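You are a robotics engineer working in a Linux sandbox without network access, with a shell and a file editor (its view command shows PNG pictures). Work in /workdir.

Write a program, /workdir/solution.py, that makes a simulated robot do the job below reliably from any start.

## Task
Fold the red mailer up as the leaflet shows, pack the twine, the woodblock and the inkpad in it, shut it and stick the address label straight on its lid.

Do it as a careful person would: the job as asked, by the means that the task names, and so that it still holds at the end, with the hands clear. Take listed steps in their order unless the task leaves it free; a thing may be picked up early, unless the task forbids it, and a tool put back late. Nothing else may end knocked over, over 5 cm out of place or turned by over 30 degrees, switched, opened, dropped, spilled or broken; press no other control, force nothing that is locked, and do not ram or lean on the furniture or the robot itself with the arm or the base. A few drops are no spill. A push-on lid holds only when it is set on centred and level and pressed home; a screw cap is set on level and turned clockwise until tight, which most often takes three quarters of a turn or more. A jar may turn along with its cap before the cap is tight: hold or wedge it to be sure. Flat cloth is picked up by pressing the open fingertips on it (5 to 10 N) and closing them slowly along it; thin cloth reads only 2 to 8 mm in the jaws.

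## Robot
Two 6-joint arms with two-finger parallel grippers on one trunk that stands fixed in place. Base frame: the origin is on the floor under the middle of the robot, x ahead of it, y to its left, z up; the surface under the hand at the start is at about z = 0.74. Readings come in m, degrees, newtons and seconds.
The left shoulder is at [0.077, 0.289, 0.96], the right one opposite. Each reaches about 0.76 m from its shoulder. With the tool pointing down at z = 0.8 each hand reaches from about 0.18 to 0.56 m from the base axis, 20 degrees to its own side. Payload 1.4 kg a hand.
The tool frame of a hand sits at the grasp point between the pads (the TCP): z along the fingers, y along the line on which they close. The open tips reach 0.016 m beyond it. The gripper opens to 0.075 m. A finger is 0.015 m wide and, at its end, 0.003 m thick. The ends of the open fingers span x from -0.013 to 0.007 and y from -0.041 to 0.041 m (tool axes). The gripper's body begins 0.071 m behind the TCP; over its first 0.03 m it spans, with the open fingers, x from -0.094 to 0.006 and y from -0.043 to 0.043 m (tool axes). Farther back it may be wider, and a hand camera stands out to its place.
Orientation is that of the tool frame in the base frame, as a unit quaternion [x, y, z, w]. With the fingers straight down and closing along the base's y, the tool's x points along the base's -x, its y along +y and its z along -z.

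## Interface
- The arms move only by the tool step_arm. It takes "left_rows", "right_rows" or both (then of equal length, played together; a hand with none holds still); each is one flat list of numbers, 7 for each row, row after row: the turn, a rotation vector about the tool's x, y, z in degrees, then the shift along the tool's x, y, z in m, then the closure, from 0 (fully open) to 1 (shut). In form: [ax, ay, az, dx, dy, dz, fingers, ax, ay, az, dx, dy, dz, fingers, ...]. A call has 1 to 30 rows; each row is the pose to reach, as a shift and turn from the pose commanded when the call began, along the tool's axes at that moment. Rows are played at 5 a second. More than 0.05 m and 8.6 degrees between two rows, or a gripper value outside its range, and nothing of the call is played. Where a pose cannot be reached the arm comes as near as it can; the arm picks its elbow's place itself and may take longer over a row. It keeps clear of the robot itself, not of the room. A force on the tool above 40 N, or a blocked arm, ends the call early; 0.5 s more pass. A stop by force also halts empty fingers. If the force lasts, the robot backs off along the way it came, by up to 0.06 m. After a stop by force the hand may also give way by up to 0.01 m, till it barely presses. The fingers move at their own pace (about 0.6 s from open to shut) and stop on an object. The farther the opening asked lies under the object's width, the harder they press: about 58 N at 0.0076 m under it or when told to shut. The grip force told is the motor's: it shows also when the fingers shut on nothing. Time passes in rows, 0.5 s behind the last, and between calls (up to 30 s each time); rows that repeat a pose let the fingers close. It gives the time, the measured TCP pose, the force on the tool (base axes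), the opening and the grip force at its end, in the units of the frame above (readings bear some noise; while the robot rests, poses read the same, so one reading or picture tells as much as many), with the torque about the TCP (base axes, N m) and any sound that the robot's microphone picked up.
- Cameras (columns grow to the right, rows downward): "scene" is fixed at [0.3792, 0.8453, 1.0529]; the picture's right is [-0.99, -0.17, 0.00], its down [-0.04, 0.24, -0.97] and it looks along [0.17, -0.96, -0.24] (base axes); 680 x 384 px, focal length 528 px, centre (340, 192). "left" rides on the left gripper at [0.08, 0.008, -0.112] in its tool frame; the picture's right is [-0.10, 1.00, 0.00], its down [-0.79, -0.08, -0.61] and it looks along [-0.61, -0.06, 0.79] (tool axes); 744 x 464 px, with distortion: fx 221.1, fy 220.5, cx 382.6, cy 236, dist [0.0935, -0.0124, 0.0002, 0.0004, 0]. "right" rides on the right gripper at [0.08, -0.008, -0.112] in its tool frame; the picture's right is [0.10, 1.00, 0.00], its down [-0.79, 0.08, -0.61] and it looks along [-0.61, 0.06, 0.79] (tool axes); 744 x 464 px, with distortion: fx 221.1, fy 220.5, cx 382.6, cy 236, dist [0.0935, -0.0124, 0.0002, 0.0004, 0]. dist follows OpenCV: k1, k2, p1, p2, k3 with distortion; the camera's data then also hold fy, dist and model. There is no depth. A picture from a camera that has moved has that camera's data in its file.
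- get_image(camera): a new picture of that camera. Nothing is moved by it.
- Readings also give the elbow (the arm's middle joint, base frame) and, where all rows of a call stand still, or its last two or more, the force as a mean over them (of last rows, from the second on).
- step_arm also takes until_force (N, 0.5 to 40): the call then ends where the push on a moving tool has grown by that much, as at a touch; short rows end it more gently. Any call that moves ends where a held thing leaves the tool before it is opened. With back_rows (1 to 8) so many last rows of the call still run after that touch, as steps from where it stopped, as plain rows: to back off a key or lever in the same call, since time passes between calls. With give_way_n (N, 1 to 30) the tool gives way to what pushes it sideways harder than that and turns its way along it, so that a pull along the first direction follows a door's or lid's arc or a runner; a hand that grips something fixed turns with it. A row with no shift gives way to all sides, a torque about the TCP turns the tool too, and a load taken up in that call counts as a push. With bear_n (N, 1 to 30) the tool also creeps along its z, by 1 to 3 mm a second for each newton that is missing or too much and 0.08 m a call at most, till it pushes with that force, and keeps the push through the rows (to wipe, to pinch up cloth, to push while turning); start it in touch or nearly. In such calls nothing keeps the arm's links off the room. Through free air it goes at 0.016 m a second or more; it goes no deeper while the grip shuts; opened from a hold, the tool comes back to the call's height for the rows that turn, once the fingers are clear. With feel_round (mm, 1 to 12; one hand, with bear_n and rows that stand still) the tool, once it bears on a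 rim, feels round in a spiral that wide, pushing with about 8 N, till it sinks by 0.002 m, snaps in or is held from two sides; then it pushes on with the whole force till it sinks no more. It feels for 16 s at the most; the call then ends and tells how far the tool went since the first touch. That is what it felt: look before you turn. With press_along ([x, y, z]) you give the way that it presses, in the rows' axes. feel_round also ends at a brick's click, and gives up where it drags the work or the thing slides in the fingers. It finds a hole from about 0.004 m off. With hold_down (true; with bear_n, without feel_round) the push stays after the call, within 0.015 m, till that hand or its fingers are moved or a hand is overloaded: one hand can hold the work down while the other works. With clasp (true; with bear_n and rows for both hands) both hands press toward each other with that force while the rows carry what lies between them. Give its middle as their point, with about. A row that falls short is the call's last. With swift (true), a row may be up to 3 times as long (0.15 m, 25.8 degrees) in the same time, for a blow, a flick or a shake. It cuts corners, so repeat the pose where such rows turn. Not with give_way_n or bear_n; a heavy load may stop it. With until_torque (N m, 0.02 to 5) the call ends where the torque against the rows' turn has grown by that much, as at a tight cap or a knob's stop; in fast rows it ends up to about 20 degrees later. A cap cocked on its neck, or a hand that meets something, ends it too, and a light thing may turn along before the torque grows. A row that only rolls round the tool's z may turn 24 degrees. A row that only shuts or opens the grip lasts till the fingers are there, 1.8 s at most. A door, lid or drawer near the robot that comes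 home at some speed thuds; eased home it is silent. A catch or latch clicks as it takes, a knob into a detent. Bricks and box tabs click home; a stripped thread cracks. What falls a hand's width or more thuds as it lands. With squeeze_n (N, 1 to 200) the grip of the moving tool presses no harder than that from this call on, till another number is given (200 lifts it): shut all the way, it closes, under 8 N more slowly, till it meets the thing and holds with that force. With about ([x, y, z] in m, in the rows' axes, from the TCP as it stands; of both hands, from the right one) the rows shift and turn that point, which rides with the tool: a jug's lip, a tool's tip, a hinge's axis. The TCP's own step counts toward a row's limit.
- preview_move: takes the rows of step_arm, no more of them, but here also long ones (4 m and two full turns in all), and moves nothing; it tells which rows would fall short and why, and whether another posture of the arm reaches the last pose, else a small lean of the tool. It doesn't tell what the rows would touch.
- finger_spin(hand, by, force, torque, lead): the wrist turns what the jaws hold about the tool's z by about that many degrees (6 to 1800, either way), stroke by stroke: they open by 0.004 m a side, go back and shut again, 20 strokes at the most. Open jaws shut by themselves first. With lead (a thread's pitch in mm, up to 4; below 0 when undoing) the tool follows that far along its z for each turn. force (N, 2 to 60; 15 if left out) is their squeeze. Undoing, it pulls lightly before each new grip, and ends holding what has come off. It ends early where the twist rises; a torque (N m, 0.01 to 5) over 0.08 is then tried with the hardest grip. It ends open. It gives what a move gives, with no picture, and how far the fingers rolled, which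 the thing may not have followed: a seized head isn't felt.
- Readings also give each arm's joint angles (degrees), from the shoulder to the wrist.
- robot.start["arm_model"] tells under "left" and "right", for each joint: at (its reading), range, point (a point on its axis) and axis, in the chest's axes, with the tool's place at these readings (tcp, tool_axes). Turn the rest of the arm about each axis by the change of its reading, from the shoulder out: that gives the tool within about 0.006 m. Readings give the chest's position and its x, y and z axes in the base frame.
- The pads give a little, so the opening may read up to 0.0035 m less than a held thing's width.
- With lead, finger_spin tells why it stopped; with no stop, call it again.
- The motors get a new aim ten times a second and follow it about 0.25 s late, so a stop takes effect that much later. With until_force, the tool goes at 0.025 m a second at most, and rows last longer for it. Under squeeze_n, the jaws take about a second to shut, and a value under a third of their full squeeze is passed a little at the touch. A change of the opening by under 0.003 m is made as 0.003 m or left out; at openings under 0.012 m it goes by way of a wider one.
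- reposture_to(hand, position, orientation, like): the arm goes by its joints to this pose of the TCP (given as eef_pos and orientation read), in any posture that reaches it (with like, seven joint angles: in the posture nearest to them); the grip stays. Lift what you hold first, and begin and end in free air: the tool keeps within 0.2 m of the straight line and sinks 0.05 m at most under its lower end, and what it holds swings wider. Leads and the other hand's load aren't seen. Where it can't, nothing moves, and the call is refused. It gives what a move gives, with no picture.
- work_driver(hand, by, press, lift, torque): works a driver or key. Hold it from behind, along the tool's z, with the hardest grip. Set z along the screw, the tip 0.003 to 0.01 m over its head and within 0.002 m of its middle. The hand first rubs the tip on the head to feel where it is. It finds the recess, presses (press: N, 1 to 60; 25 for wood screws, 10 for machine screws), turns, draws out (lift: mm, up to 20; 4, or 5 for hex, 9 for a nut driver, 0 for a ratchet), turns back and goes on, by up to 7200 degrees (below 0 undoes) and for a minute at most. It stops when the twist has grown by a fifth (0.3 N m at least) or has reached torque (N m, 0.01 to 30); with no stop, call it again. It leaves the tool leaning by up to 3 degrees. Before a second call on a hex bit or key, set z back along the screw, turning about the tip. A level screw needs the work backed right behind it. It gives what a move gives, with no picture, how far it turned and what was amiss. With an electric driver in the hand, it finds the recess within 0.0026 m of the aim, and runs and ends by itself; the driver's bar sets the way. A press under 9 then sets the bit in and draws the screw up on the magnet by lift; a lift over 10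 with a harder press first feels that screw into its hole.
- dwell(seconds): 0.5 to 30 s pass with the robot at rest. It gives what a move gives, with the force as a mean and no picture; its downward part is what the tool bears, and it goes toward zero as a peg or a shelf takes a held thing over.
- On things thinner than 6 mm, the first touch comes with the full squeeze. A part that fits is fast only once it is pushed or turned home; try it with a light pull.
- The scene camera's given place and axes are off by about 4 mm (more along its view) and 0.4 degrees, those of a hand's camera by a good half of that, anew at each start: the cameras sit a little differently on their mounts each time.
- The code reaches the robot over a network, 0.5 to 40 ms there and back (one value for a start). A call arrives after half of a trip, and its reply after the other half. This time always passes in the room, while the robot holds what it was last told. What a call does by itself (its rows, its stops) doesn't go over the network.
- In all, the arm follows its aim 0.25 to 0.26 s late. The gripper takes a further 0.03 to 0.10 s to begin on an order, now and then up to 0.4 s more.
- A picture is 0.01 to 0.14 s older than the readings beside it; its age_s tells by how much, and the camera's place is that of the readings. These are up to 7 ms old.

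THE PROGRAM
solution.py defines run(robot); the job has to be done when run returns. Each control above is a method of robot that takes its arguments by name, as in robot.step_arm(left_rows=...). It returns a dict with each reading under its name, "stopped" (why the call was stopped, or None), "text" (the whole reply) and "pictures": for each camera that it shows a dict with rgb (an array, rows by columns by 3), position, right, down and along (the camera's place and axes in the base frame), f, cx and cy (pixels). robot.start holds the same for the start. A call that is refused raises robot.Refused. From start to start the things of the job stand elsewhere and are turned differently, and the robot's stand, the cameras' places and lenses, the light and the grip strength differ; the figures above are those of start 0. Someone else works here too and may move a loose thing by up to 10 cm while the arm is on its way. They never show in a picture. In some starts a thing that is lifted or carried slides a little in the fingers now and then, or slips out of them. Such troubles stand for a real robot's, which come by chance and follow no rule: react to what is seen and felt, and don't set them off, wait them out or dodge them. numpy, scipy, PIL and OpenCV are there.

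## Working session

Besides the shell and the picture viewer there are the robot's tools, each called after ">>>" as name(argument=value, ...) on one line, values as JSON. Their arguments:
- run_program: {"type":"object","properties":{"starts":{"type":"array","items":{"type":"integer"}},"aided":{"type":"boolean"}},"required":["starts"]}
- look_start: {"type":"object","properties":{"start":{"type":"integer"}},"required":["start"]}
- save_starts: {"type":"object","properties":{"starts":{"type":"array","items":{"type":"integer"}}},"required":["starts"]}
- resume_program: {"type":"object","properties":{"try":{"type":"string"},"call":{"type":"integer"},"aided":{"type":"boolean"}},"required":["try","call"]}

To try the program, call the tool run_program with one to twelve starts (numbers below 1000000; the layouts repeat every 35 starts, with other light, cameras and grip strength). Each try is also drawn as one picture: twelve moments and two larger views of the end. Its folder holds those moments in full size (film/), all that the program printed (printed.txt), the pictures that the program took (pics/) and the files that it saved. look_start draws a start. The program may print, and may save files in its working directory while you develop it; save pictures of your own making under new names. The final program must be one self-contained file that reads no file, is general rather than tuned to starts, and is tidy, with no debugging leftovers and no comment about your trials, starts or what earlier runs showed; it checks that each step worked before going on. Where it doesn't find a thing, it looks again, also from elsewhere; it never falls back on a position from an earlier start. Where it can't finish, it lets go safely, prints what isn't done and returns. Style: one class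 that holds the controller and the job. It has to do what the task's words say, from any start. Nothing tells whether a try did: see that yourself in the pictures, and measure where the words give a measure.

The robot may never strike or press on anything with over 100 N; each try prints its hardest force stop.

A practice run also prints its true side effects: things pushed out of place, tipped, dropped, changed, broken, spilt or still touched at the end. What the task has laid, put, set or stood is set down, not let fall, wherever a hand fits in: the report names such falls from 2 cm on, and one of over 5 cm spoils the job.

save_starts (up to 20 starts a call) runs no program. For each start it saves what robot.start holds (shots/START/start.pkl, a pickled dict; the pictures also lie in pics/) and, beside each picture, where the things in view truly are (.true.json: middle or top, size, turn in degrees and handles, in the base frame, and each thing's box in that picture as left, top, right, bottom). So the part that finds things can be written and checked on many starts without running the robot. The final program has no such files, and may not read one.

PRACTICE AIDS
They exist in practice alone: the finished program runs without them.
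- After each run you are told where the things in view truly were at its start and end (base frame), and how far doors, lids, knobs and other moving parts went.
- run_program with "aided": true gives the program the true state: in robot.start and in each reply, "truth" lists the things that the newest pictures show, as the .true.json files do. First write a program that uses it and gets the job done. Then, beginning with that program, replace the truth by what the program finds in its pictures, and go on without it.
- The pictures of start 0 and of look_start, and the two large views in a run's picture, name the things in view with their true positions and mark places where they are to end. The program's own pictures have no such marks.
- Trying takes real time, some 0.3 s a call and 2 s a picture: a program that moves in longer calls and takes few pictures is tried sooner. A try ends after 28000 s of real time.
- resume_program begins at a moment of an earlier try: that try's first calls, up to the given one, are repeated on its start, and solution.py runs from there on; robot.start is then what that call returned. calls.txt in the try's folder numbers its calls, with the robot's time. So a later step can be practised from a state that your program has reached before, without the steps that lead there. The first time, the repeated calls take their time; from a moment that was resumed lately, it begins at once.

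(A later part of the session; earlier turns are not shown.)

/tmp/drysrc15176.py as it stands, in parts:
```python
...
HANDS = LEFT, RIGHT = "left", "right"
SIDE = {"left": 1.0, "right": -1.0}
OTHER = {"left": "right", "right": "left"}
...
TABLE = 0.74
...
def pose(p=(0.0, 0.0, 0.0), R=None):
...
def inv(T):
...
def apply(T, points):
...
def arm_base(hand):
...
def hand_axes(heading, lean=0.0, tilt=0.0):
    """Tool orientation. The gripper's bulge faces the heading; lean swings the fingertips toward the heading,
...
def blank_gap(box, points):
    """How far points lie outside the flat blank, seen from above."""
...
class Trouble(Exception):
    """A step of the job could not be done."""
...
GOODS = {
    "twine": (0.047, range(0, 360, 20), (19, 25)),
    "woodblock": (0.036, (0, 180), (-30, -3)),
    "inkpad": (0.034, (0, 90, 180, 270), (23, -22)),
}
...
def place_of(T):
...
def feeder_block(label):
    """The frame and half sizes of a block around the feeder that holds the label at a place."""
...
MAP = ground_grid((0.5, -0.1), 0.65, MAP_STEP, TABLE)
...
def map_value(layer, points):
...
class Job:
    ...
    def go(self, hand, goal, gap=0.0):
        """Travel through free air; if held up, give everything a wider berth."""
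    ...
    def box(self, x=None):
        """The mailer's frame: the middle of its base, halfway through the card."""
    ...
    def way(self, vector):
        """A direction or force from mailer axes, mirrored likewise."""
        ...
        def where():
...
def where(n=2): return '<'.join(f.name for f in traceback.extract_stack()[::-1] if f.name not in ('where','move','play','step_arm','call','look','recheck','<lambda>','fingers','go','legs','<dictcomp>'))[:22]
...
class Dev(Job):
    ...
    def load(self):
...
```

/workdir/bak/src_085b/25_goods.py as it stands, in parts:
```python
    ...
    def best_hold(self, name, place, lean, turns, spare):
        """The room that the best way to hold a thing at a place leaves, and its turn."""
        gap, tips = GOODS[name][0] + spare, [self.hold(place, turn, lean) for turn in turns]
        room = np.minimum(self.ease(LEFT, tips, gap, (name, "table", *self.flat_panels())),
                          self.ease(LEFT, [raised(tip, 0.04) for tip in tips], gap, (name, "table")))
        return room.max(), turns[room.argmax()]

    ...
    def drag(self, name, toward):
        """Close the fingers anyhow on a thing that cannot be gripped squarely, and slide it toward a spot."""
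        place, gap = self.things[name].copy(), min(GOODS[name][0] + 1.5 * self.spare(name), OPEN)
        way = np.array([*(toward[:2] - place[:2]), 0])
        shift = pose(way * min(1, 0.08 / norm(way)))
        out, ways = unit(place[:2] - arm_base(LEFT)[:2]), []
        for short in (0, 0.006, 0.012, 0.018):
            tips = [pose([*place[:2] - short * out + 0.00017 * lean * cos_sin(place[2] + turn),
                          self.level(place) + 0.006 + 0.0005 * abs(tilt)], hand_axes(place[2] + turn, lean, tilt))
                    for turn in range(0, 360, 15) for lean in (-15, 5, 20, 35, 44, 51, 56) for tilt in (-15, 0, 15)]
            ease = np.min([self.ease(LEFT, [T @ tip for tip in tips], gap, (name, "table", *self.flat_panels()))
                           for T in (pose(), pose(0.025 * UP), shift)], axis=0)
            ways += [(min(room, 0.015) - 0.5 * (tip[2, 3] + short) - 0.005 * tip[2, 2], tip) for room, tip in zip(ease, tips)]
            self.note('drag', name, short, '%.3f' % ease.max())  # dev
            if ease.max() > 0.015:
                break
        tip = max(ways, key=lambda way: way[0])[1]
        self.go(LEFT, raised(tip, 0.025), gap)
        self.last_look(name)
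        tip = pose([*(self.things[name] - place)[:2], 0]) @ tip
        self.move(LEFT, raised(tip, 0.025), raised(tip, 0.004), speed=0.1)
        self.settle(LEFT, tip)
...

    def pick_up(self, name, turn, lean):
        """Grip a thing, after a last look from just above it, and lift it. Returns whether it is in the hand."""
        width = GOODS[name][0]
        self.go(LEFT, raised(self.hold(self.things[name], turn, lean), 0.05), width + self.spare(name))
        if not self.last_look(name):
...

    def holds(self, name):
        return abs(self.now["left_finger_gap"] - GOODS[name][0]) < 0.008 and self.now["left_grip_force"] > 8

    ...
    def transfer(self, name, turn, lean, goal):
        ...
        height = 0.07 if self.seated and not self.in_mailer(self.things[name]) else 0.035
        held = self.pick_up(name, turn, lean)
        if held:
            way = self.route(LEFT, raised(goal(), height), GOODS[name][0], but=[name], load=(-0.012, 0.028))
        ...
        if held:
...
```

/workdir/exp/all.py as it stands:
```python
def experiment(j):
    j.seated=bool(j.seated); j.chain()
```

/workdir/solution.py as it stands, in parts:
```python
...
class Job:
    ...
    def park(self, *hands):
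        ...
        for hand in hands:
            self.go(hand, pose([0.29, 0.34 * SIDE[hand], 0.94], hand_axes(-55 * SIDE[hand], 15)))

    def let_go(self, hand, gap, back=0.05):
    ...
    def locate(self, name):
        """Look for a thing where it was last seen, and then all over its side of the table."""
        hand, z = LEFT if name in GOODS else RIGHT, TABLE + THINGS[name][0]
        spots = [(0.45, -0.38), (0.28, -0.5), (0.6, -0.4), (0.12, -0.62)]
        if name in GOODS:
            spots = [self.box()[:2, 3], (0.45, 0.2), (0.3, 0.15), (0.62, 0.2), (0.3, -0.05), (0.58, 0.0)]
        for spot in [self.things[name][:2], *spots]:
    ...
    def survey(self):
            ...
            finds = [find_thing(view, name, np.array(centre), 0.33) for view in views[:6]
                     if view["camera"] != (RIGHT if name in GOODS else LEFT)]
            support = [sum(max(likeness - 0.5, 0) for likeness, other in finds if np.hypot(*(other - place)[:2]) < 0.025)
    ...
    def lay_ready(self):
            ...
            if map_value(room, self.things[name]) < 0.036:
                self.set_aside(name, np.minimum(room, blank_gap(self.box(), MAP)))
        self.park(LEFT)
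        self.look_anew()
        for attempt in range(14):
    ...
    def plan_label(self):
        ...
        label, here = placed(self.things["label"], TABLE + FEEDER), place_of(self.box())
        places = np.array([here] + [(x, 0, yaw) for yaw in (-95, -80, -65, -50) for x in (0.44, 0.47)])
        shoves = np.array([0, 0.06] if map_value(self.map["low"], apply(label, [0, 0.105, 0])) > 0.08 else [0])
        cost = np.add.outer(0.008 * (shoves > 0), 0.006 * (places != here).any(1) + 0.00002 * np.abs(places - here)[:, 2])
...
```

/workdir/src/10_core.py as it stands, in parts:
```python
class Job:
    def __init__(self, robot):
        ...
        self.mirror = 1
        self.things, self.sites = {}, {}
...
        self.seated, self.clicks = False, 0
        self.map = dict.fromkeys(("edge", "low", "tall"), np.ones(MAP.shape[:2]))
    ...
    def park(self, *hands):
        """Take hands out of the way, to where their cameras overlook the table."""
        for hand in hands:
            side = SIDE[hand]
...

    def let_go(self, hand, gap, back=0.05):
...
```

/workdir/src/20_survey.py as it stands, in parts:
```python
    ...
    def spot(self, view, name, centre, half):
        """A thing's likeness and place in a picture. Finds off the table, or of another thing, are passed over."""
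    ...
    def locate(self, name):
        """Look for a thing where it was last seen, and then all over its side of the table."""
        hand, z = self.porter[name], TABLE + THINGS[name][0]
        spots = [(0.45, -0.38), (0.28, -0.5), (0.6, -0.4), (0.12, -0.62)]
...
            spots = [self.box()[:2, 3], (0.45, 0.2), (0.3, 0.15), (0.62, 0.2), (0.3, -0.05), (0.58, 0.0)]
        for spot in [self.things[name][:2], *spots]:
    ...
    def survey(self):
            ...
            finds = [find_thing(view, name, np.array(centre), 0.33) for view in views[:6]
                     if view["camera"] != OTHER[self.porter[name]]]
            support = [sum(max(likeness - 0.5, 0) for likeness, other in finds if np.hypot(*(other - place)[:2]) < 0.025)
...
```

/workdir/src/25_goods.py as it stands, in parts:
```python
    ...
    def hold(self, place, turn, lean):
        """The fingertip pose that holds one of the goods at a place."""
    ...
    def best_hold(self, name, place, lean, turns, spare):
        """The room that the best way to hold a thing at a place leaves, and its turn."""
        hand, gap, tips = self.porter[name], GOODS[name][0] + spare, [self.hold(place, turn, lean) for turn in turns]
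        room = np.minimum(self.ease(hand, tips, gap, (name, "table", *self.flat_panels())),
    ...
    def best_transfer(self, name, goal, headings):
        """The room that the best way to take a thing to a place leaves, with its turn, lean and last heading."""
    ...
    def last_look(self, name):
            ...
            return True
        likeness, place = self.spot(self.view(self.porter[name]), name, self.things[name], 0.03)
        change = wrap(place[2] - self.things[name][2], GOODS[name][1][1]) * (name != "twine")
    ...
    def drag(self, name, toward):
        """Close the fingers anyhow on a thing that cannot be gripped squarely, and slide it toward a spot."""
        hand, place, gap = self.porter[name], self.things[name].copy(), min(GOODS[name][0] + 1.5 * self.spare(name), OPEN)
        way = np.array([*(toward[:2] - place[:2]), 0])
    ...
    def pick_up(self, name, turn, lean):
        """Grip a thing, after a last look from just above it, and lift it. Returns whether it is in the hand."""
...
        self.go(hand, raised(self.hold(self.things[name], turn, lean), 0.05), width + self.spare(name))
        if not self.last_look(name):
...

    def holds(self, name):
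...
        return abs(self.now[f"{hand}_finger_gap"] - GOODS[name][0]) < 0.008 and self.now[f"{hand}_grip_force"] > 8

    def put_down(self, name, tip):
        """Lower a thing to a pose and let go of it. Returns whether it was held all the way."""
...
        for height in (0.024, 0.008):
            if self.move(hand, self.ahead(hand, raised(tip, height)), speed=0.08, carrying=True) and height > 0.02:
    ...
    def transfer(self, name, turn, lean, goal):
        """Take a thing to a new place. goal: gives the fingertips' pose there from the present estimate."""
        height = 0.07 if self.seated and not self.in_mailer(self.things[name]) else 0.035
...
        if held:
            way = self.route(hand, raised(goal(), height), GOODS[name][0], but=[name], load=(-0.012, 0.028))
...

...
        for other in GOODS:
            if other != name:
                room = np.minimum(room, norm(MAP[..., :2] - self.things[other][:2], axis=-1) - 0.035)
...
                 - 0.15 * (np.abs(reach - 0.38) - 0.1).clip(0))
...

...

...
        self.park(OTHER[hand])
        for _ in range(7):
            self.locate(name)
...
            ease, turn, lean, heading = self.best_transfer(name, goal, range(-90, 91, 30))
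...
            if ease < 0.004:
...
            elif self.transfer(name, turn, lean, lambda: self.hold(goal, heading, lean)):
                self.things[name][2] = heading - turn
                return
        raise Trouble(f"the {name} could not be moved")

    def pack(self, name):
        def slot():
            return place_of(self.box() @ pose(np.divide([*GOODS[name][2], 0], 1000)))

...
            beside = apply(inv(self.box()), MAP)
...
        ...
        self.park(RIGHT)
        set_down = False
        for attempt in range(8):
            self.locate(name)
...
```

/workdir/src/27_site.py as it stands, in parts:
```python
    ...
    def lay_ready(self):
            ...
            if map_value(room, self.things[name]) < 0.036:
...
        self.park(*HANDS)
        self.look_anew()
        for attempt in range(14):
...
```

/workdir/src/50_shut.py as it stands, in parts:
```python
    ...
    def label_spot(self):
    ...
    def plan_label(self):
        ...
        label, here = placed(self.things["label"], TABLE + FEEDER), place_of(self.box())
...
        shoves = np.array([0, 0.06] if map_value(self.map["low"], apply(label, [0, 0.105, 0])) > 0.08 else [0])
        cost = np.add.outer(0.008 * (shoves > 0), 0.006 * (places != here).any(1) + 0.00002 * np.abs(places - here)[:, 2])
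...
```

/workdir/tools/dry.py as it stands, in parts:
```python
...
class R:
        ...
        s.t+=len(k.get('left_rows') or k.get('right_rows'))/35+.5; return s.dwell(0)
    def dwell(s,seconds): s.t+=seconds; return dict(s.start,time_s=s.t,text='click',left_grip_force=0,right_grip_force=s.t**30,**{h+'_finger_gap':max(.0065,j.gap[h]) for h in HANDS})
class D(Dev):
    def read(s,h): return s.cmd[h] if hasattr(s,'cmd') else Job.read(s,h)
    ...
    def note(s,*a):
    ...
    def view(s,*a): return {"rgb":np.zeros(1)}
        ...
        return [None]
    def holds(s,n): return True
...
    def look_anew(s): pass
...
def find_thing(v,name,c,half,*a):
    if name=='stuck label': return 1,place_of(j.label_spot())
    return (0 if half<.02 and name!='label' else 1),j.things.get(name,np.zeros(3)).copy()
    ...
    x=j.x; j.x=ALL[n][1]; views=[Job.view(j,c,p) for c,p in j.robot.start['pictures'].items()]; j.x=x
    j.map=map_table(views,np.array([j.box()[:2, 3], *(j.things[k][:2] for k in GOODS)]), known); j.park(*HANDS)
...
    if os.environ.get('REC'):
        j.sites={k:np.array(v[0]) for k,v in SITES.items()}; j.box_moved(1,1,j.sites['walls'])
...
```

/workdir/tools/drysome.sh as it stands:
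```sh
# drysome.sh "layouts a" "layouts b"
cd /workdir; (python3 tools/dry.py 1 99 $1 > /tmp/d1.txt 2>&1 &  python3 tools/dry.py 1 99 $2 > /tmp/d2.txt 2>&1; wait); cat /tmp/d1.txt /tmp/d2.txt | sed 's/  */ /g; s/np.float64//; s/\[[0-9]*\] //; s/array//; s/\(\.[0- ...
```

```bash
cd /workdir && cp -r src bak/src_085b && python3 - <<'E'
import sys,re; sys.path.insert(0,'tools'); from ed import *
p='src/25_goods.py'; s=open(p).read()
i=s.index('    def set_aside'); head=s[:i]
head=head.replace('LEFT','hand').replace('self.now["left_finger_gap"]','self.now[f"{hand}_finger_gap"]').replace('self.now["left_grip_force"]','self.now[f"{hand}_grip_force"]')
open(p,'w').write(head+'''    def handy_spot(self, name, room, hands):
        """The best spot for a thing within the reach of some hands, and the room there."""
        for other in GOODS:
            if other != name:
                room = np.minimum(room, norm(MAP[..., :2] - self.things[other][:2], axis=-1) - 0.035)
        reach = np.max([norm((MAP - arm_base(hand))[..., :2], axis=-1) for hand in hands], axis=0)
        margins = [self.map["edge"] - 0.03, self.map["low"] - 0.08, MAP[..., 0] - 0.26, 0.66 - reach,
                   norm(MAP - feeder_block(self.things["label"])[0][:3, 3], axis=-1) - 0.17,
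                   *(SIDE[hand] * MAP[..., 1] + 0.16 for hand in hands)]
        room = np.where(np.min(margins, axis=0) > 0, room, -1)
        merit = (room.clip(None, 0.052) - 0.03 * norm(MAP[..., :2] - self.things[name][:2], axis=-1)
                 - 0.15 * (np.abs(reach - 0.38) - 0.1).clip(0))
        best = np.unravel_index(merit.argmax(), merit.shape)
        return MAP[best], room[best]

    def set_aside(self, name, room, *others):
        """Move a thing to a spot that is handy, also for other hands.

        room: for each cell of the map, how far it is from where the thing must not be."""
        hand = self.porter[name]
        self.park(OTHER[hand])
        for _ in range(7):
            self.locate(name)
            goal = (*self.handy_spot(name, room, (hand, *others))[0][:2], 0)
            ease, turn, lean, heading = self.best_transfer(name, goal, range(-90, 91, 30))
            self.note('aside', name, np.array(goal) * 1000, 'room %.3f ease %.3f' % (map_value(room, goal), ease), turn, lean, heading)  # dev
            if ease < 0.004:
                self.drag(name, self.handy_spot(name, np.minimum(room, self.map["edge"] - 0.02), [hand])[0])
            elif self.transfer(name, turn, lean, lambda: self.hold(goal, heading, lean)):
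                self.things[name][2] = heading - turn
                return
        raise Trouble(f"the {name} could not be moved")

    def pack(self, name):
        def slot():
            return place_of(self.box() @ pose(np.divide([*GOODS[name][2], 0], 1000)))

        def bring_near():
            beside = apply(inv(self.box()), MAP)
            self.set_aside(name, np.maximum(np.abs(beside[..., 0]) - 0.13, -beside[..., 1] - 0.1), LEFT)
            self.porter[name] = LEFT

        if self.porter[name] == RIGHT:
            bring_near()
        self.park(RIGHT)
'''+s[s.index('        set_down = False\n        for attempt'):s.index('                beside = apply')]+'''                bring_near()
        raise Trouble(f"the {name} could not be packed")
''')
sub('25_goods',
('''self.drag(name, self.handy_spot(name, np.minimum(room, self.map["edge"] - 0.02), [hand])[0])''','''self.drag(name, np.array([0.4, 0.22 * SIDE[hand]]))'''),
('''        gap, tips = GOODS[name][0] + spare, [self''','''        hand, gap, tips = self.porter[name], GOODS[name][0] + spare, [self'''),
('self.spot(self.view(hand), name','self.spot(self.view(self.porter[name]), name'),
('''        place, gap = self.things[name].copy(), min(''','''        hand, place, gap = self.porter[name], self.things[name].copy(), min('''),
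('''        width = GOODS[name][0]
''','''        hand, width = self.porter[name], GOODS[name][0]
'''),
('''    def holds(self, name):
''','''    def holds(self, name):
        hand = self.porter[name]
'''),
('''held all the way."""
''','''held all the way."""
        hand = self.porter[name]
'''),
('''        held = self.pick_up(name, turn, lean)
''','''        hand, held = self.porter[name], self.pick_up(name, turn, lean)
'''))
sub('20_survey',('hand, z = LEFT if name in GOODS else RIGHT, TABLE','hand, z = self.porter[name], TABLE'),('''        if name in GOODS:
            spots =''','''        if hand == LEFT:
            spots ='''),('!= (RIGHT if name in GOODS else LEFT)]','!= OTHER[self.porter[name]]]'))
sub('10_core',('''        self.things, self.sites = {}, {}
''','''        self.things, self.sites = {}, {}
        self.porter = {**dict.fromkeys(GOODS, LEFT), "label": RIGHT}
'''),('''            self.go(hand, pose([0.29, 0.34 * SIDE[hand], 0.94], hand_axes(-55 * SIDE[hand], 15)))
''','''            side = SIDE[hand]
            out = np.clip(side * self.box()[1, 3] - 0.05, 0, 0.09)
            self.go(hand, pose([0.29 - out / 2, side * (0.34 + out), 0.94], hand_axes(-55 * side, 15)))
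'''))
sub('27_site',('''                self.set_aside(name, np.minimum(room, blank_gap(self.box(), MAP)))
        self.park(LEFT)
''','''                free = np.minimum(room, blank_gap(self.box(), MAP))
                if self.handy_spot(name, free, [LEFT])[1] < min(0.025, self.handy_spot(name, free, [RIGHT])[1]):
                    self.porter[name] = RIGHT
                self.set_aside(name, free)
        self.park(*HANDS)
'''))
sub('50_shut',('''        places = np.array([here] + [(x, 0, yaw) for yaw in (-95, -80, -65, -50) for x in (0.44, 0.47)])
''','''        across = min(self.sites["lid"][1], 0)
        places = np.array([here] + [(x, across, yaw) for yaw in (-95, -80, -65, -50) for x in (0.44, 0.47)])
'''))
s=open('tools/dry.py').read()
s=s.replace("    def holds(s,n): return True","    def holds(s,n): return True\n    def looks_rather(s,*a): return False").replace("j.label_spot(j.box())","j.label_spot()").replace("text='click' if j.seated else ''","text='click',left_grip_force=0")
s=s.replace("; j.park(*HANDS)\n","; j.park(*HANDS)\n    if n==33: j.map=pickle.load(open('/workdir/runs/085_start138/ck_01.pkl','rb'))[1]['map']\n")
open('tools/dry.py','w').write(s)
E
ls /tmp/all.pkl; V=1 timeout 550 python3 tools/dry.py 1 99 33 | cut -c1-170 | grep -v "CLOSE.*\(pry\|slip_under\|fold_ear\|push_wall\|roll_side\|seat\|press\|square_w\|lift\|fold_wing\|tuck_in\|grip_card\|raise_\|let_go\|push_flap\|straigh\)"
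```

```text
/tmp/all.pkl
## layout 33
[5] site [390 -135 1] -0.013
[5] site [430 -45 -80] 0.019
[5] site [430 -55 -100] 0.020
[5] site [420 -45 -105] 0.019
[11] aside twine [265 -585 0] room 0.053 ease 0.062 300 20 -90
[32] aside inkpad [265 -675 0] room 0.122 ease 0.056 270 20 -90
[61] aside woodblock [310 -750 0] room 0.187 ease 0.073 0 20 -60
   CLOSE[103] r {'arm': -2} m42 slide<lay_ready<<modul
== done 1 lay the blank ready cpu 35 sim 116
== done 2 raise the front wall cpu 1 sim 151
== done 3 raise the back wall cpu 3 sim 192
== done 4 square both walls cpu 2 sim 205
[219] REACH left [64 80 19 68 114 63] -6.879702817178369 shift<fold_side<fold_r
   CLOSE[219] l {'lid': -30, 'tuck': -33, 'left wing': -16} m7 shift<fold_side<fold_r
[219] REACH left [64 80 19 68 114 63] -6.879702817178369 shift<fold_side<fold_r
== done 5 fold the right side cpu 14 sim 287
== done 6 fold the left side cpu 4 sim 363
[369] aside twine [265 -35 0] room 0.052 ease 0.030 240 20 90
[404] pack twine ease 0.033 60 34
[422] pack twine ease 0.005 140 34
== done 7 pack the twine cpu 7 sim 422
[432] aside woodblock [265 -35 0] room 0.052 ease 0.042 0 20 90
[459] pack woodblock ease 0.032 180 20
[475] pack woodblock ease 0.007 180 20
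== done 8 pack the woodblock cpu 13 sim 475
[483] aside inkpad [265 -35 0] room 0.052 ease 0.028 270 20 90
[512] pack inkpad ease 0.032 90 20
[530] pack inkpad ease 0.006 180 14
== done 9 pack the inkpad cpu 11 sim 530
== done 10 fold the wings cpu 2 sim 572
[572] grip [-56 -8 73] [3 -0 4]
== done 11 shut the lid cpu 1 sim 601
[613] label plan (np.float64(0.006), (0, -20, 45), np.float64(0.06), np.float64(-80.0))
[620] shoved [-0 67 -16] [-0.3, -1.0, 0.5]
[624] label plan (np.float64(0.015), (0, -10, 45), np.float64(0.0), np.float64(-65.0))
[655] pinch [0 -29 8] 1927458112894937821963302421618115297916828949260547670984705994783668462950312574976
[667] dabs 0.031
[682] dabs 0.060
[703] REACH right [-68 77 14 96 93 -18] -33.78895193652177 shove_feeder<stick_lab
[703] REACH right [-68 77 14 96 93 -18] -33.78895193652177 shove_feeder<stick_lab
[709] REACH right [-69 77 14 95 93 -18] -28.290726567193726 settle<shove_feeder<st
[709] REACH right [-69 77 14 95 93 -18] -28.290726567193726 settle<shove_feeder<st
[710] REACH right [-69 77 14 95 93 -18] -28.099452278106895 settle<shove_feeder<st
[710] REACH right [-69 77 14 95 93 -18] -28.099452278106895 settle<shove_feeder<st
[710] REACH right [-69 77 14 95 93 -18] -28.060670853197202 settle<shove_feeder<st
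[710] REACH right [-69 77 14 95 93 -18] -28.060670853197202 settle<shove_feeder<st
[711] REACH right [-68 80 14 93 93 -18] -29.22643949486131 shove_feeder<stick_lab
[711] REACH right [-68 80 14 93 93 -18] -29.22643949486131 shove_feeder<stick_lab
[716] shoved [-0 -26 -16] [-0.3, -1.0, 0.5]
== done 12 stick the label on cpu 21 sim 718
```

```bash
cd /workdir && python3 build.py exp/all.py
```

```text
(no output)
```

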